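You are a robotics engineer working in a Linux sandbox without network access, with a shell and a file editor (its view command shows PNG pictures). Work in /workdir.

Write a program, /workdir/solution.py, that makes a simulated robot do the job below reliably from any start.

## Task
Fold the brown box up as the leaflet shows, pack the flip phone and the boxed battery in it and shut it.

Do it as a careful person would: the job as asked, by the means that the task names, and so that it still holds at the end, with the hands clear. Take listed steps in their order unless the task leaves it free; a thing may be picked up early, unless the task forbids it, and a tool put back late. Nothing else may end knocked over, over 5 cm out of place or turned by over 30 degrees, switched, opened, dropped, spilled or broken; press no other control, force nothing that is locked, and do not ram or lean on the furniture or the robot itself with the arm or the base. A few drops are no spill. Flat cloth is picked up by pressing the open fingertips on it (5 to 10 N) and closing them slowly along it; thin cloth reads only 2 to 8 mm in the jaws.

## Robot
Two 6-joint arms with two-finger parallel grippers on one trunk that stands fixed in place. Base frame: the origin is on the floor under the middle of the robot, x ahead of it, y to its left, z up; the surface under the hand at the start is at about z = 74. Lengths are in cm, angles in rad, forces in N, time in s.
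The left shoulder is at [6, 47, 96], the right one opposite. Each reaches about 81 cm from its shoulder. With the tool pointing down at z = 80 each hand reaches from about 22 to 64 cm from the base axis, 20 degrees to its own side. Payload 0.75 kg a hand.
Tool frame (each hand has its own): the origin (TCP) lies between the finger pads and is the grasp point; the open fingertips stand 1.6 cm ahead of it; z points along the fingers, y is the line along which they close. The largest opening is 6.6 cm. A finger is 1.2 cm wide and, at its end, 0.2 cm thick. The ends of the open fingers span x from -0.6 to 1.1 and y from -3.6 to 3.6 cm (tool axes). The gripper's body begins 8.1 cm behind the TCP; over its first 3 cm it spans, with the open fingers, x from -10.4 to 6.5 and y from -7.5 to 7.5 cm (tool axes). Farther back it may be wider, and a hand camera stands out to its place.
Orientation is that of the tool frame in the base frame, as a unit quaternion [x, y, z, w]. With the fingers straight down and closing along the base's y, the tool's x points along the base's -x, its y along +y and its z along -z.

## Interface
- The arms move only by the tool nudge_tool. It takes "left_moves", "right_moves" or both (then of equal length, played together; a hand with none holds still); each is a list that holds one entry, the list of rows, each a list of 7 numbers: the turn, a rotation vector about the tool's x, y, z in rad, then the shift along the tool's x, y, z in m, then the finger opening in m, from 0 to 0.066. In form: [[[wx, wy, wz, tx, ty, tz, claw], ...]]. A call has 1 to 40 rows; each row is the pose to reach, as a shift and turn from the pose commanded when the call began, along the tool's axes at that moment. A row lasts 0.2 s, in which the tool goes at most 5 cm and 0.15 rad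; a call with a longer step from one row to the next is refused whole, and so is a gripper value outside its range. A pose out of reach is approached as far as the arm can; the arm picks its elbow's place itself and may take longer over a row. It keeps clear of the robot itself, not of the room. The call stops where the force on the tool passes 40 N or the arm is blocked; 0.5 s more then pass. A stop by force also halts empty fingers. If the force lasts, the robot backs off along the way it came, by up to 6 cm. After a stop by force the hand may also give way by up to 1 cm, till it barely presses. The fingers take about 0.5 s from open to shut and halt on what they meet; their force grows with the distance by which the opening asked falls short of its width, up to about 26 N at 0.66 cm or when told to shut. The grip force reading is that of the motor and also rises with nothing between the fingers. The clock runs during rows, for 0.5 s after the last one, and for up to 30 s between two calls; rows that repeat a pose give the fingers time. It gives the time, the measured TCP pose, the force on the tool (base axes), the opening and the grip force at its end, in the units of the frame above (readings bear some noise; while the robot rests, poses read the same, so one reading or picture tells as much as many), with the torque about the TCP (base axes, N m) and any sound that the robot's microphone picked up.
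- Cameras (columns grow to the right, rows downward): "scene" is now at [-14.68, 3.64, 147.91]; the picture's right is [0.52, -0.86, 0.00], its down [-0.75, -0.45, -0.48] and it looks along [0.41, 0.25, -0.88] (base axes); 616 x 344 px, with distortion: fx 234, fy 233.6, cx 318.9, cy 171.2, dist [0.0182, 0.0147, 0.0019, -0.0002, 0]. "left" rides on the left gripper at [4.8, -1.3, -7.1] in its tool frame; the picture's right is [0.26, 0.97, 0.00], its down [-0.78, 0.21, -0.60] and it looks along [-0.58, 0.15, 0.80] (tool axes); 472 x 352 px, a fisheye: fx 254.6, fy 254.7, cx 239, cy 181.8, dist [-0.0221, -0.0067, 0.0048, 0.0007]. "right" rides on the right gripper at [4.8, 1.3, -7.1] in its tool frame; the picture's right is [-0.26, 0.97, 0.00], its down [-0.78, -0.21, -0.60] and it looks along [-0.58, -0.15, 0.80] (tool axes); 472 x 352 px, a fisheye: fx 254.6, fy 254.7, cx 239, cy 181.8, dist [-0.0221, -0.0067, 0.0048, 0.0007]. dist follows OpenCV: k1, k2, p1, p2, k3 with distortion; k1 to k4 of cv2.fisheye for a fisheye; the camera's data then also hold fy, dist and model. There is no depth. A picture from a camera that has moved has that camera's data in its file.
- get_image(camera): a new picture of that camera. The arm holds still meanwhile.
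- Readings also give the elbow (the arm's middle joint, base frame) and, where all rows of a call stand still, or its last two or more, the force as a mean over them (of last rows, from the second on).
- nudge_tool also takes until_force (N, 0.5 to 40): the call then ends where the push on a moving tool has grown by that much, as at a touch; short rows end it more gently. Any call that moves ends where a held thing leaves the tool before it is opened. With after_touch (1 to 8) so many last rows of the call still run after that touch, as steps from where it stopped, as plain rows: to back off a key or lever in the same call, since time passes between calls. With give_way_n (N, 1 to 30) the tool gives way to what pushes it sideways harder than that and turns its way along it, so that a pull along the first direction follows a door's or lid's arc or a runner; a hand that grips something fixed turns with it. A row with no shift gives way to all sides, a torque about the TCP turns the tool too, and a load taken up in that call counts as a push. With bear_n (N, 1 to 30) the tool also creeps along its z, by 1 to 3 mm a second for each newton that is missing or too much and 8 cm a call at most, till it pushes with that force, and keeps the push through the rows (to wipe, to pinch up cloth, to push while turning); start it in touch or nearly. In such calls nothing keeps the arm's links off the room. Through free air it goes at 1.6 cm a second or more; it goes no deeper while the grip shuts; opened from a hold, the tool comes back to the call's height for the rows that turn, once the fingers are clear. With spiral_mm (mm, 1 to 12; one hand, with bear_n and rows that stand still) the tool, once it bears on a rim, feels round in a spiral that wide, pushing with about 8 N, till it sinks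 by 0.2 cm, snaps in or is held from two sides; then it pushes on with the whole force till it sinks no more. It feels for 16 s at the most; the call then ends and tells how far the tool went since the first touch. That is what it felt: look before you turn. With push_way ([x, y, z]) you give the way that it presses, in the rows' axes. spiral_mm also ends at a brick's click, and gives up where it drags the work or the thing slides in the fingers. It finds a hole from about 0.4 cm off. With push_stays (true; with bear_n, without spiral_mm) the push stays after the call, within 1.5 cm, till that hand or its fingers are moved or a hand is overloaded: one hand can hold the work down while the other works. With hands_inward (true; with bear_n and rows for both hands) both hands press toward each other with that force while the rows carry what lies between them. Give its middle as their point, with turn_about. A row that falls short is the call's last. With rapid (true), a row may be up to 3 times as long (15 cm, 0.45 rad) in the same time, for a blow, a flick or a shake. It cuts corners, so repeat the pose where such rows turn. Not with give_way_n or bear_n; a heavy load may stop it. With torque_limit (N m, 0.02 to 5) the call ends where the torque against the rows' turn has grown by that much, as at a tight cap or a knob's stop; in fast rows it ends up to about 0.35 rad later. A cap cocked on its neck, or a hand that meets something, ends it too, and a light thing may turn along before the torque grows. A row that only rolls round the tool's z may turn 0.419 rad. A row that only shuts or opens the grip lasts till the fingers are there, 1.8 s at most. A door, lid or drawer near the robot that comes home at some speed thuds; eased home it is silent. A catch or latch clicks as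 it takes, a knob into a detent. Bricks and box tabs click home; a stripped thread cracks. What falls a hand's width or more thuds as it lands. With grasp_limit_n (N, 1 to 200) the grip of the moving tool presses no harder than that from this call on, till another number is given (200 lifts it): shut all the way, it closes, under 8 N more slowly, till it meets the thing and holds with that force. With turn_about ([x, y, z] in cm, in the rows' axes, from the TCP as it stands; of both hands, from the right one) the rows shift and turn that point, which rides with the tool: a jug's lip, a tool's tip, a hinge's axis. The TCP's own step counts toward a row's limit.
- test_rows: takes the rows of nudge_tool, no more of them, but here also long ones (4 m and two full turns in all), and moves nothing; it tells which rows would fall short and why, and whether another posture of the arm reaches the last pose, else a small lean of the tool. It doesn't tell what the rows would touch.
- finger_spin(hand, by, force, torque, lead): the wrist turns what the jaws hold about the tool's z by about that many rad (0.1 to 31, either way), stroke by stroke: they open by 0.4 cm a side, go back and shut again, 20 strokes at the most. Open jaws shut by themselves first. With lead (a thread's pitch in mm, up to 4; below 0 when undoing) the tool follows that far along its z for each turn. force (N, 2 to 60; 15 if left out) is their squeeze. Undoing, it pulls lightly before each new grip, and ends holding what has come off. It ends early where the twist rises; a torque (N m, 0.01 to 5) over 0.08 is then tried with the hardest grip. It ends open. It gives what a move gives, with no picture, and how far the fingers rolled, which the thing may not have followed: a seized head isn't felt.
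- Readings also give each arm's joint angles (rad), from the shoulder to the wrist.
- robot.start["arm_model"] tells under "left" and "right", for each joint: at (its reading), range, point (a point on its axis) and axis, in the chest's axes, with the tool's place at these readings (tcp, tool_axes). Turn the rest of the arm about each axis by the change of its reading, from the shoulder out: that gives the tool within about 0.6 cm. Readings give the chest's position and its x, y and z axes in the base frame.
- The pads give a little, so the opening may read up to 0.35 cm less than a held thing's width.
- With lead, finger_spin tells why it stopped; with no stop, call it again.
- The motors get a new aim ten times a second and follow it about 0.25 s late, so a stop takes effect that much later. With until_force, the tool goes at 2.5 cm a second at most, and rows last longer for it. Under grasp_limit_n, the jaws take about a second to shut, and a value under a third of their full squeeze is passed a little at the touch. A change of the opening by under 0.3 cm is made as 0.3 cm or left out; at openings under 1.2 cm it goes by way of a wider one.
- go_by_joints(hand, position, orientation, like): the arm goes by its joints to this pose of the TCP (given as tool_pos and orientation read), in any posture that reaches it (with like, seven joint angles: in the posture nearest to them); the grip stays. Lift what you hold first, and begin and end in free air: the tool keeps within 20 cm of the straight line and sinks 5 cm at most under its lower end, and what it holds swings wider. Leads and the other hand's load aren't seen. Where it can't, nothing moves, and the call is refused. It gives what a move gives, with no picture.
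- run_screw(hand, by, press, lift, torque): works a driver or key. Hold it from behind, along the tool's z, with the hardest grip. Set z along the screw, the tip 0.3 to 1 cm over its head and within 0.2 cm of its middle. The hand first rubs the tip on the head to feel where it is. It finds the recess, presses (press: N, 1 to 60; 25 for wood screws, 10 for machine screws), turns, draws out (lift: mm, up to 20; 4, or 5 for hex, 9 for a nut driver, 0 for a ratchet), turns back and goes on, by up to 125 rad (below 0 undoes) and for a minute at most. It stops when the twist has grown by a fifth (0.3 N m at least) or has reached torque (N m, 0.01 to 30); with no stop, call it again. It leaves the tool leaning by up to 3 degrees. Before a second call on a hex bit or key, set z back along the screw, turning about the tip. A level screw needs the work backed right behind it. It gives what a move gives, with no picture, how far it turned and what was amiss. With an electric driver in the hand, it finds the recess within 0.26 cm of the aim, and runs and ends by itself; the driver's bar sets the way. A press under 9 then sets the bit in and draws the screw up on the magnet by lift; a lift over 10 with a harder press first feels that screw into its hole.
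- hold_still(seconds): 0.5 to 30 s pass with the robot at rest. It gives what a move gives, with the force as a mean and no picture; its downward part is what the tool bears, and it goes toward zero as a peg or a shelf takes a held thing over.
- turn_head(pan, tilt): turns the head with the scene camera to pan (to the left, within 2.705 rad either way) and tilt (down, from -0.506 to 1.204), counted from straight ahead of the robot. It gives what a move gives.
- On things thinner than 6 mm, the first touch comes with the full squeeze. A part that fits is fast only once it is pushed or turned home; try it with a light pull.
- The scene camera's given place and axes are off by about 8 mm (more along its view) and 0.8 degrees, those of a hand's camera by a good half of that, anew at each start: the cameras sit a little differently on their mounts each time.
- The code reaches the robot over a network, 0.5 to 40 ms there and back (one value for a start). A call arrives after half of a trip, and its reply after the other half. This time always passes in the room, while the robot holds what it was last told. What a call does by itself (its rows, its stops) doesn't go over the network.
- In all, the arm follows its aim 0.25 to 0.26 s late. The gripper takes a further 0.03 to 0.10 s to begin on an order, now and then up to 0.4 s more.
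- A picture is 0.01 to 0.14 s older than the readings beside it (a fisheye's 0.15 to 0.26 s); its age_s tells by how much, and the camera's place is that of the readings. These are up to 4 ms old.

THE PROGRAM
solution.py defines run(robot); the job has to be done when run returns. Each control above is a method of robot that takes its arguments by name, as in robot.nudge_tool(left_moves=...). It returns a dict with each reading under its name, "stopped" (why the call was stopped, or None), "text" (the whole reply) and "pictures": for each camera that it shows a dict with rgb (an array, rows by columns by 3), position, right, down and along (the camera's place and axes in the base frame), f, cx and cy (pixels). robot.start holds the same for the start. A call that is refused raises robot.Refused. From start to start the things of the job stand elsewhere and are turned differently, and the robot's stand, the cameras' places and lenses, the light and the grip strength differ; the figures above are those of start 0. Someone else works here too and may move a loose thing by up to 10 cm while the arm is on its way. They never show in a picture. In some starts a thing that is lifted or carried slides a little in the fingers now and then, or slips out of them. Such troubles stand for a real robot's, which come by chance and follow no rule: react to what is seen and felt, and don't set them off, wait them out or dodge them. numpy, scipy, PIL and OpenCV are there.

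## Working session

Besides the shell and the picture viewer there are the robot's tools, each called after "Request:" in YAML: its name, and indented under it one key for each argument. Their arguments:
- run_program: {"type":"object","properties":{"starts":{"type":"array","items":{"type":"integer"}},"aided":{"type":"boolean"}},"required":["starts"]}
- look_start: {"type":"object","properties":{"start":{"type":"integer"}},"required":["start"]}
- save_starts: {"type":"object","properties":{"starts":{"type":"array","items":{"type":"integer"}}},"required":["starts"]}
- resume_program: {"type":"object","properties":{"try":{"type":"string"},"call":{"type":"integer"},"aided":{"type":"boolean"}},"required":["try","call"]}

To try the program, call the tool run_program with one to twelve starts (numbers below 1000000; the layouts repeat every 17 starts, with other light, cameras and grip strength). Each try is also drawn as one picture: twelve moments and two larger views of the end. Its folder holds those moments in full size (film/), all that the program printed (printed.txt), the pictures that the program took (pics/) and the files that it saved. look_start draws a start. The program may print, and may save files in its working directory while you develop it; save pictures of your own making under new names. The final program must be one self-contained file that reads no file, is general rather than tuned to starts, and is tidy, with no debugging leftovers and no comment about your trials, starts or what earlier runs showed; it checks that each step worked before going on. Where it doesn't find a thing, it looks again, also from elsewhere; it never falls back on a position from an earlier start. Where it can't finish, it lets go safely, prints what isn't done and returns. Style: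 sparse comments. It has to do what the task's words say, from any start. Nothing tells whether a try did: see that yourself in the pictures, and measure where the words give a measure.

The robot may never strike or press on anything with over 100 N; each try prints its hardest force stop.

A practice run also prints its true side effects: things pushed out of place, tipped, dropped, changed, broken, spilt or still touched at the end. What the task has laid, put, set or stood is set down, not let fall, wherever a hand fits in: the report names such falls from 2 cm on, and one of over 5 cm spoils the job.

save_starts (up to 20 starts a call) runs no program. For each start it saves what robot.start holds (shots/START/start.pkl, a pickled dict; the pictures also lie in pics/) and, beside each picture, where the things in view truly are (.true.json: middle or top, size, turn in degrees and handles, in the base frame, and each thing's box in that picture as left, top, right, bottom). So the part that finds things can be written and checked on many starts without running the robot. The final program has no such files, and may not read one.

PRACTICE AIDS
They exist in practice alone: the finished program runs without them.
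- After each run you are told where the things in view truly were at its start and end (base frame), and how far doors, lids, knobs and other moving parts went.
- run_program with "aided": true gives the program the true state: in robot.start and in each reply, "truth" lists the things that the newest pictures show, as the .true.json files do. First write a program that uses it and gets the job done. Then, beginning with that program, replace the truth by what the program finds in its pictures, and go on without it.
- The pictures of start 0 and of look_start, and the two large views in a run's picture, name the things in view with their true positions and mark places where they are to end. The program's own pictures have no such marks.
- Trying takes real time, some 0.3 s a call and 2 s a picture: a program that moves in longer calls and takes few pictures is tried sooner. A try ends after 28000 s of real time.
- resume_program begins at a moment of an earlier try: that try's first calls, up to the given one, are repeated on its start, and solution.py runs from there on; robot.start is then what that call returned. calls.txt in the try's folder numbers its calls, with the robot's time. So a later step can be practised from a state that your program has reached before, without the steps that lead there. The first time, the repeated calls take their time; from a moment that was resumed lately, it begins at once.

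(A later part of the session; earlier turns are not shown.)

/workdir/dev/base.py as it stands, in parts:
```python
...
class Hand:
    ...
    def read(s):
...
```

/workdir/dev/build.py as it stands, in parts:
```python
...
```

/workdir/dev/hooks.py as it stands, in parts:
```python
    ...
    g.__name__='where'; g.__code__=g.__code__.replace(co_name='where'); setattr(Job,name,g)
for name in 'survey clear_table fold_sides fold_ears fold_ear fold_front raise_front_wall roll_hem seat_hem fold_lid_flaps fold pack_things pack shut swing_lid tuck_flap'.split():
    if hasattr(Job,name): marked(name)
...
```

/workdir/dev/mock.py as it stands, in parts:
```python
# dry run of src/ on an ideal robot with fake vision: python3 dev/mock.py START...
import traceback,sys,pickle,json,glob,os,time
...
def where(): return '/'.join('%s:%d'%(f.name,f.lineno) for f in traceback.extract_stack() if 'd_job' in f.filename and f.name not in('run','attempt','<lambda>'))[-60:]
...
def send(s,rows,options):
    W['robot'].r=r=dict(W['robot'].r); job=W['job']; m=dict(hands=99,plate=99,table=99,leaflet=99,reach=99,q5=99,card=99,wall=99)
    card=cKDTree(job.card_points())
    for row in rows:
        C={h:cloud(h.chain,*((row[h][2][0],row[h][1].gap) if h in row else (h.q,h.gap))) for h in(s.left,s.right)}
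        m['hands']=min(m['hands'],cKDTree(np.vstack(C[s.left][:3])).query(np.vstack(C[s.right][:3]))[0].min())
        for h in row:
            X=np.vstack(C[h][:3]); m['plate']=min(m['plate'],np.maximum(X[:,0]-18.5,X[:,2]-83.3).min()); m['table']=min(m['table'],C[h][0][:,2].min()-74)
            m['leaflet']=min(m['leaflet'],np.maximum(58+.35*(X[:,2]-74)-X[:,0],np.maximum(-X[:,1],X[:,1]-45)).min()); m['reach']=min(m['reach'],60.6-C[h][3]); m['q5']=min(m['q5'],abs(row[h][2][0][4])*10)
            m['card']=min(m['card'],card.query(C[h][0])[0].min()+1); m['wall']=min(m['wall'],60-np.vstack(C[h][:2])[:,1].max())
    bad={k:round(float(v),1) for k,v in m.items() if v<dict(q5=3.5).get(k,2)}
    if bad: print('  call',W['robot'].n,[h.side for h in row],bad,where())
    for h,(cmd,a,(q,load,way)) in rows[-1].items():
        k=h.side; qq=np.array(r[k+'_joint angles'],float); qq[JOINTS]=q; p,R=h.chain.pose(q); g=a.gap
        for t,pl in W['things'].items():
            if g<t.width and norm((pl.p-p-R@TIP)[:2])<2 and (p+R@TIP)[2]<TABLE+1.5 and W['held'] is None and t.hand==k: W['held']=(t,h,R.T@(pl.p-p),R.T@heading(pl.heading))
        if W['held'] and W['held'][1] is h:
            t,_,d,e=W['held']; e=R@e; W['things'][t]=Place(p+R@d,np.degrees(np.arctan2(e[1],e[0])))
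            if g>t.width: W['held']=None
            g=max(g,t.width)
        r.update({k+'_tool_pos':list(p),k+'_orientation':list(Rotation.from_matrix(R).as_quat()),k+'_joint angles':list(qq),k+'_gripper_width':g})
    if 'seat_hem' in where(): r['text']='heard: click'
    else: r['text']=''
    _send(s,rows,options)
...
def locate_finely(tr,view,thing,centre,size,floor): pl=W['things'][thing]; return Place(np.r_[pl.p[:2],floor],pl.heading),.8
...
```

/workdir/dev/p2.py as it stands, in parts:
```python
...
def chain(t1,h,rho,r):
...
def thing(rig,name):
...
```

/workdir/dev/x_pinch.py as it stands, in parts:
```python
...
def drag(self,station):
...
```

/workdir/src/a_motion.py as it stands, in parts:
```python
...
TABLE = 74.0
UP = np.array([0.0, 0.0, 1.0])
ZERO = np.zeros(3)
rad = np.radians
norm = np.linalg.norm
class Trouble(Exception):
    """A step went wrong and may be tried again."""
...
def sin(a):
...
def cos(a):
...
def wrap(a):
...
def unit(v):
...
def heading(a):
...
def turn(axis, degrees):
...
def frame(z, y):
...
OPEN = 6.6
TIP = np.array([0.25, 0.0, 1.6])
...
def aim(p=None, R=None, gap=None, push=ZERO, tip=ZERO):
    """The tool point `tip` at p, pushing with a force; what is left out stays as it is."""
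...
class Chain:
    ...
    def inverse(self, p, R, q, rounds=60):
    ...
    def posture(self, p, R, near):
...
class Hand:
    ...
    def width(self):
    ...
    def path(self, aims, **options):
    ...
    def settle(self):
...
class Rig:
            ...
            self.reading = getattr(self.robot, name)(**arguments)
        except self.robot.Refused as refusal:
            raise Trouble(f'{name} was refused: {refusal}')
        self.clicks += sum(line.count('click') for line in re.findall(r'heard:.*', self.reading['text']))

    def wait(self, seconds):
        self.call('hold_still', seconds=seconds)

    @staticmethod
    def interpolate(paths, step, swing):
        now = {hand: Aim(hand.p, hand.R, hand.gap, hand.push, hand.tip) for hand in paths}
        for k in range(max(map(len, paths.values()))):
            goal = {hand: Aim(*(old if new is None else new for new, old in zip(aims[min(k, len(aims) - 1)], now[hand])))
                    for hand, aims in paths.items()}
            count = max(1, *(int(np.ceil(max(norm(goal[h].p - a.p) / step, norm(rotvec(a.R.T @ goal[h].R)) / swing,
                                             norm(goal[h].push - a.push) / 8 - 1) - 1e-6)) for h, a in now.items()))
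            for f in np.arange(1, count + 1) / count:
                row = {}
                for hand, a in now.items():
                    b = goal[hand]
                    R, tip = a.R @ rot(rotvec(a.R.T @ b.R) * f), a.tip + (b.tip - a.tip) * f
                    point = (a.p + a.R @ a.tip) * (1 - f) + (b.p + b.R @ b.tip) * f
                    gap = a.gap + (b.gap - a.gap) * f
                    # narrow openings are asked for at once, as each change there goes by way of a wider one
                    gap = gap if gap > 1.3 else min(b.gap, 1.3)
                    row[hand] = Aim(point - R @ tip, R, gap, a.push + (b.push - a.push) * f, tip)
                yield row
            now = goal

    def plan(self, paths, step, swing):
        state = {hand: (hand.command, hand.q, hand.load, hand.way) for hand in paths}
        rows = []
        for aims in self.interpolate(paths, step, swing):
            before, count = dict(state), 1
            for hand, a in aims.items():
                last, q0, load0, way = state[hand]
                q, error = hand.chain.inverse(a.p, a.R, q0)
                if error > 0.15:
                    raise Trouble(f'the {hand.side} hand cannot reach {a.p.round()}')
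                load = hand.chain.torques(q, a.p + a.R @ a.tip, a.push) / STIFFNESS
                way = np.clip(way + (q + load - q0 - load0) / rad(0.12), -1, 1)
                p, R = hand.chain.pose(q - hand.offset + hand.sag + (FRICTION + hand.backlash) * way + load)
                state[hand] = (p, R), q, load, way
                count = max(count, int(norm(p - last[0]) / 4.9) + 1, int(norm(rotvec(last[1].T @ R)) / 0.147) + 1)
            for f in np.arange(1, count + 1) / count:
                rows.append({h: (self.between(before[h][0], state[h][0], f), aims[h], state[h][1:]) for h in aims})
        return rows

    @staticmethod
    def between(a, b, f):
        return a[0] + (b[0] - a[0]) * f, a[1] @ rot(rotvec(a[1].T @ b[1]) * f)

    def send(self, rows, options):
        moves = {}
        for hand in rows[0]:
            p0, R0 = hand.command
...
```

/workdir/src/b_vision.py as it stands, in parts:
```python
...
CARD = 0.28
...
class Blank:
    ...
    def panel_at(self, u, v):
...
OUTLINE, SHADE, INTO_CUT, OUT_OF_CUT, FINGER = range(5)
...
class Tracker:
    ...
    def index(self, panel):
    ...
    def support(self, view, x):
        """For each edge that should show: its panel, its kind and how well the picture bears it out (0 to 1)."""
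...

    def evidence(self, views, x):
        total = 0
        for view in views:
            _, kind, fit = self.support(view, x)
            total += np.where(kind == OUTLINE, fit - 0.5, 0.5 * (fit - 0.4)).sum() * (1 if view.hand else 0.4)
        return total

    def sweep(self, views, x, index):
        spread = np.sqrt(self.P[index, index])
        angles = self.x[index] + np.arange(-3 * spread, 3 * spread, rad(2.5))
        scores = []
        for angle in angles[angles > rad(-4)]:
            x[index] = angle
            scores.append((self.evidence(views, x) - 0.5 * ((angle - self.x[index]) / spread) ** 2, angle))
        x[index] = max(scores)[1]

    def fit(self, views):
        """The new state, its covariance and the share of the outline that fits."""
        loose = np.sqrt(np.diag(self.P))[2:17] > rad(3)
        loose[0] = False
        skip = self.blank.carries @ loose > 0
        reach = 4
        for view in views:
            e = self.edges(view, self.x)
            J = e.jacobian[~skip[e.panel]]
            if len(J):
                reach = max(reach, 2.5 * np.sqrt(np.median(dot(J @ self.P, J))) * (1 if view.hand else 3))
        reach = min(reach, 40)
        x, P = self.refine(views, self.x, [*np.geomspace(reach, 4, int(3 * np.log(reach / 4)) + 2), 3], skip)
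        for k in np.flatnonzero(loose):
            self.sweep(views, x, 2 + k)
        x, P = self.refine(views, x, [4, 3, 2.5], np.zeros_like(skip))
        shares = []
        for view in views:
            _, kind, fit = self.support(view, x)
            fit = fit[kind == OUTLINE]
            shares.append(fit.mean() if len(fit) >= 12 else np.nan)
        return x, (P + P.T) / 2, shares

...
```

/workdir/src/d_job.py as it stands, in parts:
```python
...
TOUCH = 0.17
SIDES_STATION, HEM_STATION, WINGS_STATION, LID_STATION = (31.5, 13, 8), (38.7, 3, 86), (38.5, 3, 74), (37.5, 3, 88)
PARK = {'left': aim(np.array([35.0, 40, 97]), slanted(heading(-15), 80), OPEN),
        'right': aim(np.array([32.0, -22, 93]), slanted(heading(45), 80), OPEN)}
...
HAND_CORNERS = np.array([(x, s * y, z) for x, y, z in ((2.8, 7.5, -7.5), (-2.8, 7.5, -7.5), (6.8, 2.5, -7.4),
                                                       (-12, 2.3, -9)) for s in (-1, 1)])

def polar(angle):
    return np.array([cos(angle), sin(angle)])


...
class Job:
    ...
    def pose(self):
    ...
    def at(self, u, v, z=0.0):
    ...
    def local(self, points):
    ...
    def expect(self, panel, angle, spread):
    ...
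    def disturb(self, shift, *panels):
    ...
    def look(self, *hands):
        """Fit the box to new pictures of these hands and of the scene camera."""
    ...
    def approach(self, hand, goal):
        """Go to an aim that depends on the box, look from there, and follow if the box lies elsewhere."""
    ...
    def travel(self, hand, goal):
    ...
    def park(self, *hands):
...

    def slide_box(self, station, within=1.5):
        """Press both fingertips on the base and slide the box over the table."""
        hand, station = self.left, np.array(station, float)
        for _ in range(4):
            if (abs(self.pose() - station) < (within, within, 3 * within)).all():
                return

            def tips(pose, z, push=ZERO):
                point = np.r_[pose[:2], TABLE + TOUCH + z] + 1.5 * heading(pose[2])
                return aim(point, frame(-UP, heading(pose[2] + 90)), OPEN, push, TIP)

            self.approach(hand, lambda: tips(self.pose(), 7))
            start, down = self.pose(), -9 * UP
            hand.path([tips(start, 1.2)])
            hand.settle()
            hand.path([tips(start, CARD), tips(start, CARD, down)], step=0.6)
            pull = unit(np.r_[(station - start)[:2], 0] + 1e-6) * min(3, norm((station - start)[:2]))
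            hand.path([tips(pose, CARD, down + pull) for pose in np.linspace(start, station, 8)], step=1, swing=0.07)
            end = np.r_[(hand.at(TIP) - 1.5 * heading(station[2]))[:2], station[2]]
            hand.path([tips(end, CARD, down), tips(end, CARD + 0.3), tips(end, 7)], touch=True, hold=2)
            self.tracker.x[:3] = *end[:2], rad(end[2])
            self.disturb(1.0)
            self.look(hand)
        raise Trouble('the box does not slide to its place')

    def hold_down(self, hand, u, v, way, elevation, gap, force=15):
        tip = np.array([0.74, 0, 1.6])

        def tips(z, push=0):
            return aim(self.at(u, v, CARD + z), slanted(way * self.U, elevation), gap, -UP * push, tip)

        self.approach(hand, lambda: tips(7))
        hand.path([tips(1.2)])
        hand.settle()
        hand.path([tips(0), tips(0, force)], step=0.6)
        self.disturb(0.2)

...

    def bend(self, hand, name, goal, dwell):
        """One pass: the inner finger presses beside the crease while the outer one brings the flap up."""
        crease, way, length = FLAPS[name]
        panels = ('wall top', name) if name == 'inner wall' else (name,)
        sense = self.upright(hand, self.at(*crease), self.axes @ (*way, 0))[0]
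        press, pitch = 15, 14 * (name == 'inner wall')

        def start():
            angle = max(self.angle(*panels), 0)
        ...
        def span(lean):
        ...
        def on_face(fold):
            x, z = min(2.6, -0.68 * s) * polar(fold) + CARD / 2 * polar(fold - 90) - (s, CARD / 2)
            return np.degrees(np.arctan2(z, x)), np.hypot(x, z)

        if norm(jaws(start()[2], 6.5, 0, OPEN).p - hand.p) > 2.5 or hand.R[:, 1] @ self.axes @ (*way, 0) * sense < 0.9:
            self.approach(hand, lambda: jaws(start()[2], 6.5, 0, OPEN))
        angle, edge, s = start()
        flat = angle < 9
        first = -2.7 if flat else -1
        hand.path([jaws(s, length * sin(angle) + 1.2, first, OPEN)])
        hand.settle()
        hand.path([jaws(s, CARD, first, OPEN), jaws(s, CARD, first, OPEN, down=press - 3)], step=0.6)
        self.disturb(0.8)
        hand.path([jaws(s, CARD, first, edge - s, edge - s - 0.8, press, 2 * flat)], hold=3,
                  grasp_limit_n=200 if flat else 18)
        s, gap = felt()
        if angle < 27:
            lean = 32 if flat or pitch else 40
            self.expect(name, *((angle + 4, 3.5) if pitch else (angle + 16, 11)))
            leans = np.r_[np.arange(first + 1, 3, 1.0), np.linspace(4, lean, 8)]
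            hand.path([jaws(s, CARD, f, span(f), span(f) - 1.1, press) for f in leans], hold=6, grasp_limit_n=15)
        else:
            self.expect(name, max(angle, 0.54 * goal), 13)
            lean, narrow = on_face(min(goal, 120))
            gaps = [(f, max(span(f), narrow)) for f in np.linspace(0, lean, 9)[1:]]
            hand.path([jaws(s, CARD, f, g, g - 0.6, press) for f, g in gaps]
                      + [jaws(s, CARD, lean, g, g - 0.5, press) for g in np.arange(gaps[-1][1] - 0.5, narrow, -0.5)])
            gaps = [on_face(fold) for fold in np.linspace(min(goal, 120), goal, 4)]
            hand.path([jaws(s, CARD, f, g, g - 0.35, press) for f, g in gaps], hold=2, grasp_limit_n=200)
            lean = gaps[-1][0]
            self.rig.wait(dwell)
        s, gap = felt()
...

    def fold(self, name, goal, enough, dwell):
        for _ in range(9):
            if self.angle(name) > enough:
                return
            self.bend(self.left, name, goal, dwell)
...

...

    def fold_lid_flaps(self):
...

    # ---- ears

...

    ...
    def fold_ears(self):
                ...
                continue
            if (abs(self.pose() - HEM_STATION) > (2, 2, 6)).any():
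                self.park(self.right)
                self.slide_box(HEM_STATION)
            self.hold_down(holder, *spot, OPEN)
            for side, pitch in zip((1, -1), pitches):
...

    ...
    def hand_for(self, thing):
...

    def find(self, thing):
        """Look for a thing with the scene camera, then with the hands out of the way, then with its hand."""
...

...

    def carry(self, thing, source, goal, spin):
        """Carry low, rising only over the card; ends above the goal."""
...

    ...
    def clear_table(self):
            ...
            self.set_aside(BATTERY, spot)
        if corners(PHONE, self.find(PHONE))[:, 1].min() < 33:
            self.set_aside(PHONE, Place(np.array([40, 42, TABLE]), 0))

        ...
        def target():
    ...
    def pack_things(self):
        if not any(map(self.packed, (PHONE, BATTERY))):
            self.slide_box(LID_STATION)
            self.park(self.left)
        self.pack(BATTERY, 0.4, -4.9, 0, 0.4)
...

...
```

View /tmp/a.png

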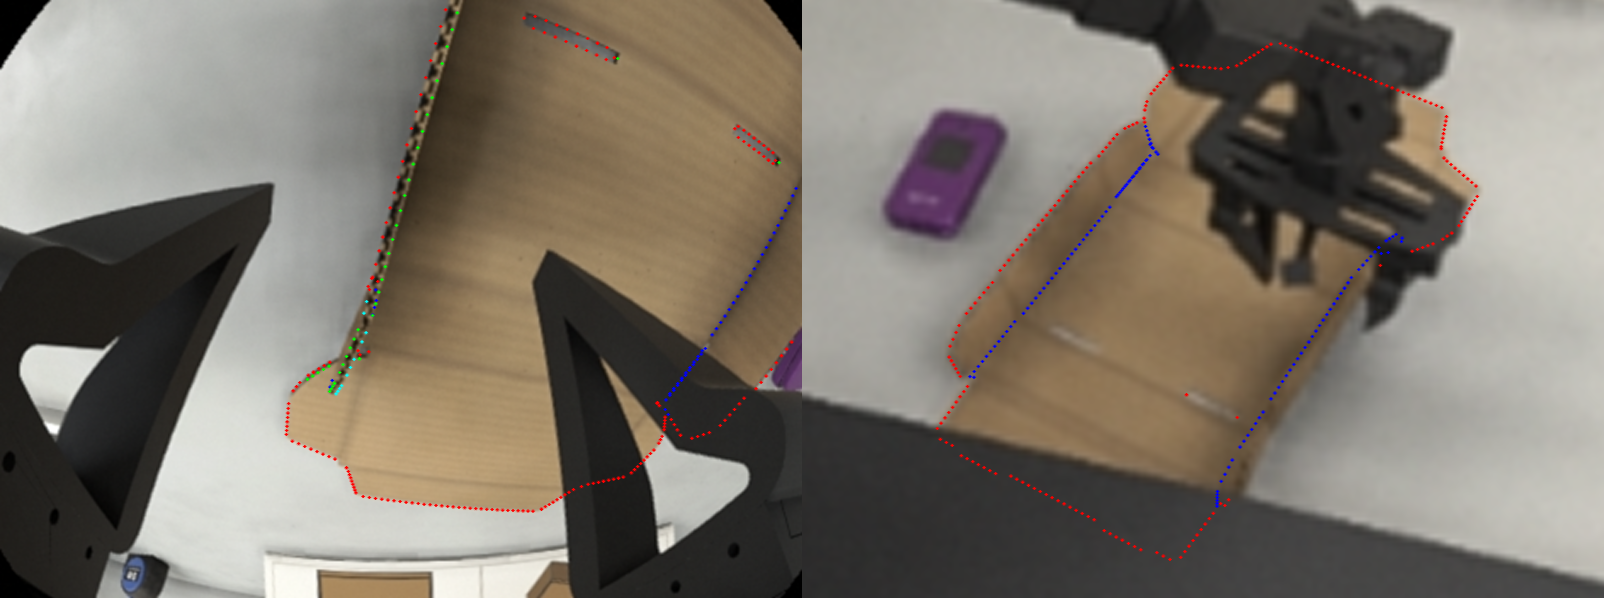

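```bash
cd /workdir && python3 - <<'EOF'
p='src/b_vision.py'; s=open(p).read()
s=s.replace('''    def evidence(self, views, x):
        total = 0
        for view in views:
            _, kind, fit = self.support(view, x)
            total += np.where(kind == OUTLINE, fit - 0.5, 0.5 * (fit - 0.4)).sum() * (1 if view.hand else 0.4)
        return total

    def sweep(self, views, x, index):
        spread = np.sqrt(self.P[index, index])
        angles = self.x[index] + np.arange(-3 * spread, 3 * spread, rad(2.5))
        scores = []
        for angle in angles[angles > rad(-4)]:
            x[index] = angle
            scores.append((self.evidence(views, x) - 0.5 * ((angle - self.x[index]) / spread) ** 2, angle))
        x[index] = max(scores)[1]
''','''    def evidence(self, views, x, skip):
        total = 0
        for view in views:
            panel, kind, fit = self.support(view, x)
            total += np.where(kind == OUTLINE, fit - 0.5, 0.5 * (fit - 0.4)) @ ~skip[panel] * (1 if view.hand else 0.4)
        return total

    def sweep(self, views, x, index, skip):
        spread = np.sqrt(self.P[index, index])
        angles = self.x[index] + np.arange(-3 * spread, 3 * spread, rad(2.5))
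        scores = []
        for angle in angles[angles > rad(-14)]:
            x[index] = angle
            scores.append((self.evidence(views, x, skip) - ((angle - self.x[index]) / spread) ** 2, angle))
        x[index] = max(scores)[1]
''')
s=s.replace('''        for k in np.flatnonzero(loose):
            self.sweep(views, x, 2 + k)
''','''        for k in list(np.flatnonzero(loose)) * min(loose.sum(), 2):
            loose[k] = False
            self.sweep(views, x, 2 + k, self.blank.carries @ loose > 0)
''')
open(p,'w').write(s)

p='src/d_job.py'; s=open(p).read()
a=s.index("    def slide_box(self"); b=s.index("    def hold_down(self")
s=s[:a]+'''    def drag(self, hand, point, shift, force):
        """Press the shut fingers on a flat thing and slide it over the table; gives how far they went."""
        options = [turn(heading(a), lean) @ frame(-UP, heading(yaw)) for yaw in (45, 90, 135)
                   for lean, a in [(0, 0)] + [(lean, a) for lean in (15, 30) for a in range(0, 360, 60)]]
        costs = [strain(hand, point, R, 3) + strain(hand, point + shift, R, 3) + 12 * (1 + R[2, 2]) for R in options]
        if np.isinf(min(costs)):
            raise Trouble('a thing lies out of reach')
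        R, down = options[np.argmin(costs)], -UP * force

        def tips(step, z, push=ZERO):
            return aim(point + step + UP * z, R, 0, push, TIP)

        self.travel(hand, tips(ZERO, 5.5))
        hand.path([tips(ZERO, 1)])
        hand.settle()
        hand.path([tips(ZERO, 0), tips(ZERO, 0, down)], step=0.6)
        hand.path([tips(shift, 0, down + 0.2 * force * unit(shift))], step=1)
        shift = (hand.at(TIP) - point) * [1, 1, 0]
        hand.path([tips(shift, 0, down), tips(shift, 0.3), tips(shift, 6.5), aim(gap=OPEN)], touch=True, hold=3)
        return shift

    def slide_box(self, station):
        u, v, _ = np.clip(self.local(np.array([36, 20, 0])), (-1.5, -5, 0), (2.5, 5, 0))
        shift = np.r_[station[:2] - self.pose()[:2], 0]
        self.tracker.x[:2] += self.drag(self.left, self.at(u, v, CARD), shift, 9)[:2]
        self.disturb(1.0)
        self.look(self.left)

    def on_side(self, pose, z, gap):
        """The left hand astride the left side, for a pose of the box."""
        across, angle = heading(pose[2] + 90), self.angle('left side')
        point = np.r_[pose[:2], TABLE + TOUCH + z] + across * (9.15 + 3.4 * cos(angle)) + UP * 3.4 * sin(angle)
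        return aim(point, turn(heading(pose[2]), min(angle, 90) - 90) @ frame(-UP, across), gap)

    def carry_box(self, station):
        """Take the box by its left side and bring it round, just clear of the table."""
        hand = self.left
        self.approach(hand, lambda: self.on_side(self.pose(), 4.5, OPEN))
        start = self.pose()
        hand.path([self.on_side(start, 3.2, 3.5)])
        hand.settle()
        hand.path([self.on_side(start, 0, 3.5)], step=1.2)
        hand.path([aim(gap=0)], hold=4, touch=True, grasp_limit_n=200)
        poses = [start + (station - start) * (f * f, f, f) for f in np.linspace(0, 1, 9)]
        hand.path([self.on_side(pose, 0.3, 0) for pose in poses], step=1.2, swing=0.07, touch=True, hold=1)
        hand.path([self.on_side(station, 0, 0), aim(gap=3.5)], touch=True, hold=3)
        hand.path([self.on_side(station, 4.5, 3.5), aim(gap=OPEN)], touch=True, hold=3)
        self.tracker.x[:3] = *station[:2], rad(station[2])
        self.disturb(1.0, 'left side')
        self.look(hand)

    def move_box(self, station, within=1.5):
        """Pressing on the base slides the box; turning it needs a side that stands."""
        station = np.array(station, float)
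        for _ in range(5):
            miss = abs(self.pose() - station) / (1, 1, 3)
            grip = self.on_side(self.pose(), 0, 0)
            handle = self.angle('left side') > 60
            if miss[:2 + handle].max() < within:
                return
            self.park(self.right)
            if handle and strain(self.left, grip.p + grip.R @ TIP, grip.R) < 12:
                self.carry_box(station)
            else:
                self.slide_box(station)
        raise Trouble('the box does not go to its place')

'''+s[b:]
s=s.replace('''def polar(angle):''','''def strain(hand, tip, R, margin=0.0):
    """How awkward a place of the fingertips is: wrist angles, stretch, nearness to the stand and the bench's back."""
    p = tip - R @ TIP
    x, y, z = (p + HAND_CORNERS @ R.T).T
    stand = np.minimum(21.5 - x, 86 - z).max()
    stretch = max(norm(p - 20 * R[:, 2] + UP * up - hand.chain.points[1]) for up in (0, 8))
    q = hand.chain.posture(p, R, hand.q) if stand < 2 and stretch < 60 else None
    if q is None:
        return np.inf
    cramped = max(0, np.minimum(21.5 - x, 86 - z).max() + margin, *(x - 0.35 * (z - TABLE) - 57) / 2, *(y - 58) / 2)
    return abs(q[5]) + 20 * max(0, 0.45 - abs(q[4])) + 4 * max(0, stretch - 57.5) + 3 * cramped


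def polar(angle):''')
# bend
s=s.replace("def bend(self, hand, name, goal, dwell):","def bend(self, hand, name, goal, dwell, count):")
s=s.replace("first = -2.7 if flat else -1","first = (-2.3, -1.6, -3.2)[count % 3] if flat else -1")
s=s.replace("edge - s - 0.8, press, 2 * flat)], hold=3,\n                  grasp_limit_n=200 if flat else 18)","edge - s - 0.7, press, 2 * flat)], hold=3,\n                  grasp_limit_n=200 if flat else 12 if angle < 27 else 16)")
s=s.replace("span(f) - 1.1, press) for f in leans], hold=6, grasp_limit_n=15)","span(f) - 1.3, press) for f in leans], hold=6, grasp_limit_n=11)")
s=s.replace('''            self.expect(name, max(angle, 0.54 * goal), 13)
''','''            self.expect(name, max(angle, 0.54 * goal), 11)
            if name.endswith('side'):
                self.expect(name.replace('side', 'front ear'), -3, 4)
                self.expect(name.replace('side', 'back ear'), -3, 4)
''')
a=s.index("    def fold(self, name"); b=s.index("    # ---- ears")
s=s[:a]+'''    def fold(self, name, station, goal, enough, dwell):
        for count in range(10):
            if self.angle(name) > enough:
                return
            self.move_box(station, 3 if count else 2)
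            self.bend(self.left, name, goal, dwell, count)
        raise Trouble(f'the {name} does not stay up')

    def fold_sides(self):
        if self.angle('left side') < 60:
            across = heading(self.pose()[2] + 90)
            self.fold('left side', (*(np.array([31.5, 22.5]) + across[:2] * [-9 - 5 * (across[0] < 0), -9]), self.pose()[2]), 142, 60, 8)
        self.fold('left side', SIDES_STATION, 142, 80, 8)
        self.fold('right side', SIDES_STATION, 142, 80, 8)

    def fold_lid_flaps(self):
        self.fold('right lid wing', WINGS_STATION, 160, 90, 6)
        self.fold('left lid wing', WINGS_STATION, 160, 90, 6)
        self.fold('lid flap', WINGS_STATION, 108, 52, 3)

'''+s[b:]
s=s.replace('''            if (abs(self.pose() - HEM_STATION) > (2, 2, 6)).any():
                self.park(self.right)
                self.slide_box(HEM_STATION)
''','''            self.move_box(HEM_STATION)
''')
s=s.replace('''        for _ in range(4):
            if self.angle('wall top', 'inner wall') < 7.5:
                self.park(self.left)
                self.bend(hand, 'inner wall', 0, 0)''','''        for count in range(5):
            if self.angle('wall top', 'inner wall') < 7.5:
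                self.move_box(HEM_STATION, 2)
                self.park(self.left)
                self.bend(hand, 'inner wall', 0, 0, count)''')
s=s.replace("            self.slide_box(LID_STATION)\n","            self.move_box(LID_STATION)\n")
# things
a=s.index("    def find(self, thing):"); b=s.index("    def carry(self, thing")
s=s[:a]+'''    def lookouts(self, hand):
        """Pictures from one place after another."""
        yield self.view()
        self.park(self.right, self.left)
        yield self.view()
        for hand in hand, self.right if hand is self.left else self.left:
            home = PARK[hand.side]
            for x, y in (0, 0), (12, 0), (4, np.sign(10 - home.p[1]) * 20):
                self.travel(hand, home._replace(p=home.p + (x, y, 0)))
                yield self.view(hand)
            self.park(hand)

    def find(self, thing):
        self.places.pop(thing, None)
        for view in self.lookouts(self.hand_for(thing)):
            place, score = locate_finely(self.tracker, view, thing, (41, 15), (48, 90), TABLE)
            if score > (0.45 if view.hand else 0.33):
                self.places[thing] = place = place._replace(p=np.r_[place.p[:2], self.floor(place.p)])
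                return place
        raise Trouble(f'the {thing.name} is not in sight')

    def floor(self, point):
        u, v, _ = self.local(point)
        return TABLE + CARD * (self.tracker.blank.panel_at(u, v) >= 0)

    def grip_axes(self, hand, source, target):
        """Tool axes for taking a thing, and its turn on the way to the target; None if no grip suits."""
        options = []
        for flip in 0, 180:
            spin = wrap(target.heading + flip - source.heading)
            for sense in (1, -1) * int(abs(spin) < 150):
                for lean in 0, 12, -12, 24, -24:
                    R = frame(-UP, sense * heading(source.heading + 90)) @ turn((0, 1, 0), lean)
                    cost = strain(hand, source.p, R) + strain(hand, target.p, turn(UP, spin) @ R) + abs(lean) / 6
                    options.append((cost, R, spin))
        cost, R, spin = min(options, key=lambda option: option[0])
        return (R, spin) if cost < 25 else None

    def pull_out(self, thing, place):
        """Slide a thing that cannot be gripped where it lies toward open table."""
        hand = self.hand_for(thing)
        way = (np.array([38, 40 if hand is self.left else -13, 0]) - place.p) * [1, 1, 0]
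        along = heading(place.heading)
        point = place.p + along * np.clip(unit(way) @ along * 4, -1, 1) * (thing.length / 2 - 2) + UP * thing.height
        self.drag(hand, point + UP * TOUCH, unit(way) * min(norm(way), 9), 6)
        self.park(hand)

    def sight(self, thing, place, floor, size=8):
        hand = self.hand_for(thing)
        place, score = locate_finely(self.tracker, self.view(hand), thing, place.p, (size, size), floor)
        if score < 0.45:
            self.places.pop(thing, None)
            raise Trouble(f'the {thing.name} is not where it should be')
        self.places[thing] = place
        return place

    def take(self, thing, target):
        """Grip the thing across its width; gives its place and the turn that it needs."""
        hand, place = self.hand_for(thing), self.find(thing)
        for _ in range(6):
            grip = self.grip_axes(hand, place, target)
            if grip is None:
                self.pull_out(thing, place)
                place = self.find(thing)
                continue
            (R, spin), first = grip, place
            self.travel(hand, aim(place.p + UP * 7, R, OPEN, tip=TIP))
            near = self.sight(thing, place, place.p[2], 24)
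            self.rig.wait(1)
            place = self.sight(thing, near, place.p[2], 24)
            change = wrap(place.heading - first.heading)
            if norm(place.p - near.p) < 0.4 and norm(place.p - first.p) < 2 and abs(change) < 25:
                break
        else:
            raise Trouble(f'the {thing.name} cannot be taken')
        R, spin = turn(UP, change) @ R, spin - change
        boxed = place.p[2] > TABLE and self.angle('front wall') > 60
        gap = min(OPEN, thing.width + (0.9 if boxed else 1.8))
        hand.path([aim(place.p + UP * 5.5 if boxed else place.p + UP * 3, R, gap, tip=TIP)], hold=1)
        hand.settle()
        hand.path([aim(place.p + UP * 0.5, R, gap, tip=TIP)], step=1)
        hand.path([aim(gap=0)], hold=5, touch=True, grasp_limit_n=200)
        if abs(hand.width() - thing.width) > 0.45:
            raise Trouble(f'the jaws missed the {thing.name}')
        self.held = thing
        return place, spin

'''+s[b:]
open(p,'w').write(s)
EOF
grep -n "across\[:2\]" src/d_job.py
```

```text
343:            self.fold('left side', (*(np.array([31.5, 22.5]) + across[:2] * [-9 - 5 * (across[0] < 0), -9]), self.pose()[2]), 142, 60, 8)
```

```bash
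cd /workdir && python3 - <<'EOF'
p='src/d_job.py'; s=open(p).read()
a=s.index("    def fold_sides(self"); b=s.index("    def fold_lid_flaps")
s=s[:a]+'''    def fold_sides(self):
        x, y, angle = self.pose()
        nearest = 31.5 + 10 * max(sin(angle), 0) ** 2
        self.fold('left side', (max(nearest, min(x, 38)), np.clip(y, 10, 16), angle), 142, 80, 8)
        self.fold('right side', SIDES_STATION, 142, 80, 8)

'''+s[b:]
s=s.replace("[:, 1].min() < 33:","[:, 1].min() < 35:")
s=s.replace("stand = np.minimum(21.5 - x, 86 - z).max()\n","stand = np.minimum(21.5 - x, 86 - z).max()\n").replace("cramped = max(0, np.minimum(21.5 - x, 86 - z).max() + margin,","cramped = max(0, stand + margin,")
open(p,'w').write(s)
p='dev/mock.py'; s=open(p).read()
s=s.replace("if g<t.width and norm((pl.p-p-R@TIP)[:2])<2","if 0<1 and g<t.width and norm((pl.p-p-R@TIP)[:2])<2").replace("0<1 and ","")
open(p,'w').write(s)
EOF
F="fold_lid_flaps.*bend\|seat_hem\|swing_lid\|lift_lid\|'hands': 1.\|'q5': 3.\|survey"; (python3 dev/mock.py 0 1 2 3 4 5 6 7 8 > /tmp/m1.txt 2>&1 & python3 dev/mock.py 9 10 11 12 13 14 15 16 > /tmp/m2.txt 2>&1; wait); cat /tmp/m1.txt /tmp/m2.txt | grep -v "$F" | cut -c1-170
```

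```text
start 0 [ 35.6  15.4 -18. ] (array([43.4, 42.3]), -143.0) (array([43.8, -9.8]), 120.0)
  call 77 ['left'] {'plate': 0.9} fold_ears:414/move_box:243/carry_box:225
  call 78 ['left'] {'plate': 1.9} fold_ears:414/move_box:243/carry_box:226
  end calls 329 t 705 pics 162 cpu 10
start 1 [ 37.2  15.3 -13. ] (array([48.8, 40.7]), 165.0) (array([ 45.6, -14.4]), 37.0)
  call 77 ['left'] {'plate': 0.9} fold_ears:414/move_box:243/carry_box:225
  call 78 ['left'] {'plate': 1.9} fold_ears:414/move_box:243/carry_box:226
  call 282 ['left'] {'leaflet': 1.5} pack_things:686/pack:664/take:602
  call 283 ['left'] {'leaflet': 0.7} pack_things:686/pack:664/take:604
  call 284 ['left'] {'leaflet': 0.7} pack_things:686/pack:664/take:605
  call 285 ['left'] {'leaflet': 0.9} pack_things:686/pack:665/carry:621
  end calls 329 t 704 pics 162 cpu 10
start 2 [34.9  9.5 12. ] (array([29.2, 36.7]), -63.0) (array([47.9, -9.3]), 267.0)
  call 89 ['left'] {'plate': 0.9} fold_ears:414/move_box:243/carry_box:225
  call 90 ['left'] {'plate': 1.9} fold_ears:414/move_box:243/carry_box:226
  end calls 341 t 723 pics 166 cpu 10
start 3 [ 36.3  21.3 -18. ] (array([39.7, 38.2]), -33.0) (array([38.4, -2.6]), 97.0)
  call 95 ['left'] {'plate': 0.9} fold_ears:414/move_box:243/carry_box:225
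  call 96 ['left'] {'plate': 1.9} fold_ears:414/move_box:243/carry_box:226
  end calls 347 t 732 pics 168 cpu 11
start 4 [ 37.   12.4 -12. ] (array([55. , 41.3]), -96.0) (array([ 54.9, -14.8]), 252.0)
  call 65 ['left'] {'plate': 0.9} fold_ears:414/move_box:243/carry_box:225
  call 66 ['left'] {'plate': 1.9} fold_ears:414/move_box:243/carry_box:226
  call 268 ['left'] {'leaflet': 0.9} pack_things:686/pack:664/take:590/travel:147
  call 270 ['left'] {'leaflet': -0.5} pack_things:686/pack:664/take:602
  call 271 ['left'] {'leaflet': -1.4} pack_things:686/pack:664/take:604
  call 272 ['left'] {'leaflet': -1.4} pack_things:686/pack:664/take:605
  call 273 ['left'] {'leaflet': -1.1} pack_things:686/pack:665/carry:621
  end calls 317 t 687 pics 158 cpu 8
start 5 [ 38.   19.9 -10. ] (array([53.2, 40.4]), 172.0) (array([46.7, -6.5]), 39.0)
  call 83 ['left'] {'plate': 0.9} fold_ears:414/move_box:243/carry_box:225
  call 84 ['left'] {'plate': 1.9} fold_ears:414/move_box:243/carry_box:226
  call 286 ['left'] {'leaflet': 1.8} pack_things:686/pack:664/take:590/travel:147
  call 288 ['left'] {'leaflet': 0.4} pack_things:686/pack:664/take:602
  call 289 ['left'] {'leaflet': -0.5} pack_things:686/pack:664/take:604
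  call 290 ['left'] {'leaflet': -0.5} pack_things:686/pack:664/take:605
  call 291 ['left'] {'leaflet': -0.2} pack_things:686/pack:665/carry:621
  end calls 335 t 714 pics 164 cpu 10
start 6 [37.3 15.5  3. ] (array([42.1, 42.7]), -9.0) (array([35.1, -5.7]), 72.0)
  call 77 ['left'] {'plate': 0.9} fold_ears:414/move_box:243/carry_box:225
  call 78 ['left'] {'plate': 1.9} fold_ears:414/move_box:243/carry_box:226
  end calls 329 t 704 pics 162 cpu 9
start 7 [31.3 20.6 27. ] (array([31.4, 53.1]), 47.0) (array([ 30.8, -14.8]), 251.0)
  call 83 ['left'] {'plate': 0.9} fold_ears:414/move_box:243/carry_box:225
  call 84 ['left'] {'plate': 1.9} fold_ears:414/move_box:243/carry_box:226
  call 286 ['left'] {'wall': -0.1} pack_things:686/pack:664/take:590/travel:147
  call 288 ['left'] {'wall': -0.1} pack_things:686/pack:664/take:602
  call 289 ['left'] {'wall': -0.1} pack_things:686/pack:664/take:604
  call 290 ['left'] {'wall': -0.1} pack_things:686/pack:664/take:605
  call 291 ['left'] {'wall': -0.1} pack_things:686/pack:665/carry:621
  end calls 336 t 720 pics 164 cpu 10
start 8 [34.4 15.3 33. ] (array([45.1, 47.9]), -76.0) (array([45.2, -8.8]), 10.0)
  call 77 ['left'] {'plate': 0.9} fold_ears:414/move_box:243/carry_box:225
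  call 78 ['left'] {'plate': 1.9} fold_ears:414/move_box:243/carry_box:226
  end calls 329 t 710 pics 162 cpu 9
start 9 [ 37.4  13.7 -13. ] (array([49.8, 35.9]), -149.0) (array([ 41.2, -11.1]), 267.0)
  call 30 ['left'] {'leaflet': 1.3} clear_table:647/set_aside:636/take:602
  call 31 ['left'] {'leaflet': 0.4} clear_table:647/set_aside:636/take:604
  call 32 ['left'] {'leaflet': 0.4} clear_table:647/set_aside:636/take:605
  call 33 ['left'] {'leaflet': 0.7} clear_table:647/set_aside:637/carry:621
  call 89 ['left'] {'plate': 0.9} fold_ears:414/move_box:243/carry_box:225
  call 90 ['left'] {'plate': 1.9} fold_ears:414/move_box:243/carry_box:226
  end calls 341 t 722 pics 166 cpu 11
start 10 [ 41.8  18.7 -14. ] (array([53.5, 40. ]), 122.0) (array([ 49.8, -14. ]), 236.0)
  call 30 ['left'] {'leaflet': 0.8} clear_table:647/set_aside:636/take:602
  call 31 ['left'] {'leaflet': -0.1} clear_table:647/set_aside:636/take:604
  call 32 ['left'] {'leaflet': -0.1} clear_table:647/set_aside:636/take:605
  call 33 ['left'] {'leaflet': 0.2} clear_table:647/set_aside:637/carry:621
  call 95 ['left'] {'plate': 0.9} fold_ears:414/move_box:243/carry_box:225
  call 96 ['left'] {'plate': 1.9} fold_ears:414/move_box:243/carry_box:226
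  end calls 347 t 733 pics 168 cpu 11
start 11 [32.4 19.1  3. ] (array([45.8, 41. ]), -152.0) (array([39.5, -3.8]), 78.0)
  call 83 ['left'] {'plate': 0.9} fold_ears:414/move_box:243/carry_box:225
  call 84 ['left'] {'plate': 1.9} fold_ears:414/move_box:243/carry_box:226
  end calls 335 t 713 pics 164 cpu 10
start 12 [ 35.8  17.  -12. ] (array([50.1, 40.5]), 49.0) (array([ 50.8, -13. ]), 194.0)
  call 89 ['left'] {'plate': 0.9} fold_ears:414/move_box:243/carry_box:225
  call 90 ['left'] {'plate': 1.9} fold_ears:414/move_box:243/carry_box:226
  end calls 341 t 726 pics 166 cpu 10
start 13 [35.3 12.7 11. ] (array([44.7, 41.4]), -177.0) (array([42.2, -5.8]), 211.0)
  call 77 ['left'] {'plate': 0.9} fold_ears:414/move_box:243/carry_box:225
  call 78 ['left'] {'plate': 1.9} fold_ears:414/move_box:243/carry_box:226
  end calls 329 t 706 pics 162 cpu 9
start 14 [37.2  8.6  8. ] (array([30.8, 37.3]), -78.0) (array([ 53.7, -10.7]), 147.0)
  TROUBLE the right hand cannot reach [ 51. -13.  77.] ['clear_table:645', 'set_aside:637', 'carry:621', 'path:194', 'drive:304', 'plan:274']
  end calls 21 t 56 pics 29 cpu 1
start 15 [35.6 18.3  5. ] (array([42.5, 40. ]), -86.0) (array([ 30.3, -14. ]), 42.0)
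  call 95 ['left'] {'plate': 0.9} fold_ears:414/move_box:243/carry_box:225
  call 96 ['left'] {'plate': 1.9} fold_ears:414/move_box:243/carry_box:226
  end calls 347 t 734 pics 168 cpu 11
start 16 [35.9 12.7 36. ] (array([35.9, 46.1]), 133.0) (array([29.8, -9.7]), 46.0)
  call 77 ['left'] {'plate': 0.9} fold_ears:414/move_box:243/carry_box:225
  call 78 ['left'] {'plate': 1.9} fold_ears:414/move_box:243/carry_box:226
  end calls 329 t 707 pics 162 cpu 9
```

```bash
cd /workdir && python3 - <<'EOF'
p='src/d_job.py'; s=open(p).read()
a=s.index("        across, angle = heading(pose[2] + 90), self.angle('left side')"); b=s.index("    def carry_box")
s=s[:a]+'''        across = heading(pose[2] + 90)
        return aim(np.r_[pose[:2], TABLE + 3.9 + z] + 9.2 * across, frame(-UP, across), gap)

'''+s[b:]
s=s.replace("self.on_side(start, 3.2, 3.5)","self.on_side(start, 3.2, 4.5)").replace("self.on_side(start, 0, 3.5)","self.on_side(start, 0, 4.5)")
s=s.replace("handle = self.angle('left side') > 60","handle = self.angle('left side') > 68")
s=s.replace("    if q is None:\n        return np.inf\n    cramped","    if q is None or abs(q[5]) > 2.45:\n        return np.inf\n    cramped")
s=s.replace('''                    cost = strain(hand, source.p, R) + strain(hand, target.p, turn(UP, spin) @ R) + abs(lean) / 6
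''','''                    cost = abs(lean) / 4 + sum(strain(hand, source.p + (target.p - source.p) * f, turn(UP, spin * f) @ R)
                                               for f in (0, 0.5, 1))
''')
s=s.replace("if cost < 25 else None","if cost < 30 else None")
open(p,'w').write(s)
EOF
F="fold_lid_flaps.*bend\|seat_hem\|swing_lid\|lift_lid\|'hands': 1.\|'q5': 3.\|survey\|leaflet"; (python3 dev/mock.py 14 4 5  > /tmp/m1.txt 2>&1 & python3 dev/mock.py 15 16 7 > /tmp/m2.txt 2>&1; wait); cat /tmp/m1.txt /tmp/m2.txt | grep -v "$F" | cut -c1-170; sed -i 's/pack_things pack shut/pack_things pack move_box shut/' dev/hooks.py; python3 dev/build.py fix=8 trouble=1
```

```text
start 14 [37.2  8.6  8. ] (array([30.8, 37.3]), -78.0) (array([ 53.7, -10.7]), 147.0)
  TROUBLE the box does not go to its place ['fold_lid_flaps:346', 'fold:335', 'move_box:245']
  end calls 228 t 460 pics 115 cpu 13
start 4 [ 37.   12.4 -12. ] (array([55. , 41.3]), -96.0) (array([ 54.9, -14.8]), 252.0)
  TROUBLE the box does not go to its place ['fold_lid_flaps:346', 'fold:335', 'move_box:245']
  end calls 204 t 415 pics 107 cpu 10
start 5 [ 38.   19.9 -10. ] (array([53.2, 40.4]), 172.0) (array([46.7, -6.5]), 39.0)
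  TROUBLE the box does not go to its place ['fold_lid_flaps:346', 'fold:335', 'move_box:245']
  end calls 222 t 445 pics 113 cpu 12
start 15 [35.6 18.3  5. ] (array([42.5, 40. ]), -86.0) (array([ 30.3, -14. ]), 42.0)
  TROUBLE the box does not go to its place ['fold_lid_flaps:346', 'fold:335', 'move_box:245']
  end calls 234 t 463 pics 117 cpu 14
start 16 [35.9 12.7 36. ] (array([35.9, 46.1]), 133.0) (array([29.8, -9.7]), 46.0)
  TROUBLE the box does not go to its place ['fold_lid_flaps:346', 'fold:335', 'move_box:245']
  end calls 216 t 435 pics 111 cpu 11
start 7 [31.3 20.6 27. ] (array([31.4, 53.1]), 47.0) (array([ 30.8, -14.8]), 251.0)
  TROUBLE the box does not go to its place ['fold_lid_flaps:346', 'fold:335', 'move_box:245']
  end calls 222 t 443 pics 113 cpu 11
```

```bash
cd /workdir && python3 - <<'EOF'
p='src/d_job.py'; s=open(p).read()
a=s.index("def strain("); b=s.index("def polar(")
s=s[:a]+'''def strain(hand, aims, margin=0.0):
    """How awkward a run of aims is at its worst: wrist angles, stretch, nearness to the stand and the bench's back."""
    q, worst = hand.chain.posture(aims[0].p, aims[0].R, hand.q), 0
    for p, R, *_ in aims:
        q, error = (None, 1) if q is None else hand.chain.inverse(p, R, q)
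        x, y, z = (p + HAND_CORNERS @ R.T).T
        stand = np.minimum(21.5 - x, 86 - z).max()
        stretch = max(norm(p - 20 * R[:, 2] + UP * up - hand.chain.points[1]) for up in (0, 8))
        if error > 0.02 or stand > 2 or stretch > 60:
            return np.inf
        cramped = max(0, stand + margin, *(x - 0.35 * (z - TABLE) - 57) / 2, *(y - 58) / 2)
        worst = max(worst, q[5] ** 2 + 30 * max(0, 0.45 - abs(q[4])) + 4 * max(0, stretch - 57.5) + 3 * cramped)
    return worst


'''+s[b:]
s=s.replace('''        costs = [strain(hand, point, R, 3) + strain(hand, point + shift, R, 3) + 12 * (1 + R[2, 2]) for R in options]
''','''        costs = [strain(hand, [aim(p, R, tip=TIP) for p in (point, point + shift)], 3) + 8 * (1 + R[2, 2]) for R in options]
''')
a=s.index("    def on_side("); b=s.index("    def hold_down(")
s=s[:a]+'''    @staticmethod
    def on_side(pose, sense, z, gap):
        """Jaws astride the left side, for a pose of the box."""
        across = heading(pose[2] + 90)
        return aim(np.r_[pose[:2], TABLE + 3.9 + z] + 9.2 * across, frame(-UP, sense * across), gap)

    def way_to(self, station, sense):
        start = self.pose()
        return [self.on_side(start + (station - start) * (f * f, f, f), sense, 0.3, 0) for f in np.linspace(0, 1, 9)]

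    def carry_box(self, station, sense):
        """Take the box by its left side and bring it round, just clear of the table."""
        hand = self.left
        self.approach(hand, lambda: self.on_side(self.pose(), sense, 4.5, OPEN))
        hand.path([self.on_side(self.pose(), sense, 3.2, 4.5)])
        hand.settle()
        hand.path([self.on_side(self.pose(), sense, 0, 4.5)], step=1.2)
        hand.path([aim(gap=0)], hold=4, touch=True, grasp_limit_n=200)
        hand.path(self.way_to(station, sense), step=1.2, swing=0.07, touch=True, hold=1)
        hand.path([self.on_side(station, sense, 0, 0), aim(gap=3.5)], touch=True, hold=3)
        hand.path([self.on_side(station, sense, 4.5, 3.5), aim(gap=OPEN)], touch=True, hold=3)
        self.tracker.x[:3] = *station[:2], rad(station[2])
        self.disturb(1.0, 'left side')
        self.look(hand)

    def move_box(self, station, within=1.5):
        """Pressing on the base slides the box; turning it needs a side that stands."""
        station, handle = np.array(station, float), self.angle('left side') > 68
        for _ in range(5):
            if (abs(self.pose() - station) / (1, 1, 3))[:2 + handle].max() < within:
                return
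            self.park(self.right)
            cost, sense = min((strain(self.left, self.way_to(station, sense)), sense) for sense in (1, -1))
            if handle and cost < np.inf:
                self.carry_box(station, sense)
            else:
                self.slide_box(station)
        raise Trouble('the box does not go to its place')

'''+s[b:]
s=s.replace('''                    cost = abs(lean) / 4 + sum(strain(hand, source.p + (target.p - source.p) * f, turn(UP, spin * f) @ R)
                                               for f in (0, 0.5, 1))
                    options.append((cost, R, spin))
''','''                    way = [aim(source.p + (target.p - source.p) * f, turn(UP, spin * f) @ R, tip=TIP)
                           for f in np.linspace(0, 1, 5)]
                    options.append((strain(hand, way) + abs(lean) / 8, R, spin))
''').replace("if cost < 30 else None","if cost < 24 else None")
open(p,'w').write(s)
EOF
F="fold_lid_flaps.*bend\|seat_hem\|swing_lid\|lift_lid\|'hands': 1.\|'q5': 3.\|survey\|leaflet"; (python3 dev/mock.py 14 4 5  > /tmp/m1.txt 2>&1 & python3 dev/mock.py 15 16 7 > /tmp/m2.txt 2>&1; wait); cat /tmp/m1.txt /tmp/m2.txt | grep -v "$F" | cut -c1-170; python3 dev/build.py fix=8 trouble=1
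```

```text
start 14 [37.2  8.6  8. ] (array([30.8, 37.3]), -78.0) (array([ 53.7, -10.7]), 147.0)
  end calls 334 t 710 pics 166 cpu 10
start 4 [ 37.   12.4 -12. ] (array([55. , 41.3]), -96.0) (array([ 54.9, -14.8]), 252.0)
  end calls 310 t 669 pics 158 cpu 8
start 5 [ 38.   19.9 -10. ] (array([53.2, 40.4]), 172.0) (array([46.7, -6.5]), 39.0)
  end calls 328 t 695 pics 164 cpu 10
start 15 [35.6 18.3  5. ] (array([42.5, 40. ]), -86.0) (array([ 30.3, -14. ]), 42.0)
  end calls 340 t 713 pics 168 cpu 10
start 16 [35.9 12.7 36. ] (array([35.9, 46.1]), 133.0) (array([29.8, -9.7]), 46.0)
  end calls 322 t 686 pics 162 cpu 9
start 7 [31.3 20.6 27. ] (array([31.4, 53.1]), 47.0) (array([ 30.8, -14.8]), 251.0)
  call 279 ['left'] {'wall': -3.6} pack_things:689/pack:667/take:593/travel:149
  call 281 ['left'] {'wall': -3.6} pack_things:689/pack:667/take:605
  call 282 ['left'] {'wall': -3.6} pack_things:689/pack:667/take:607
  call 283 ['left'] {'wall': -3.6} pack_things:689/pack:667/take:608
  call 284 ['left'] {'wall': -3.6} pack_things:689/pack:668/carry:624
  end calls 329 t 697 pics 164 cpu 9
```

```bash
cd /workdir && sed -i 's|\*(y - 58) / 2)|*(y - 58))|' src/d_job.py && python3 dev/build.py fix=8 trouble=2
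```

```text
(no output)
```

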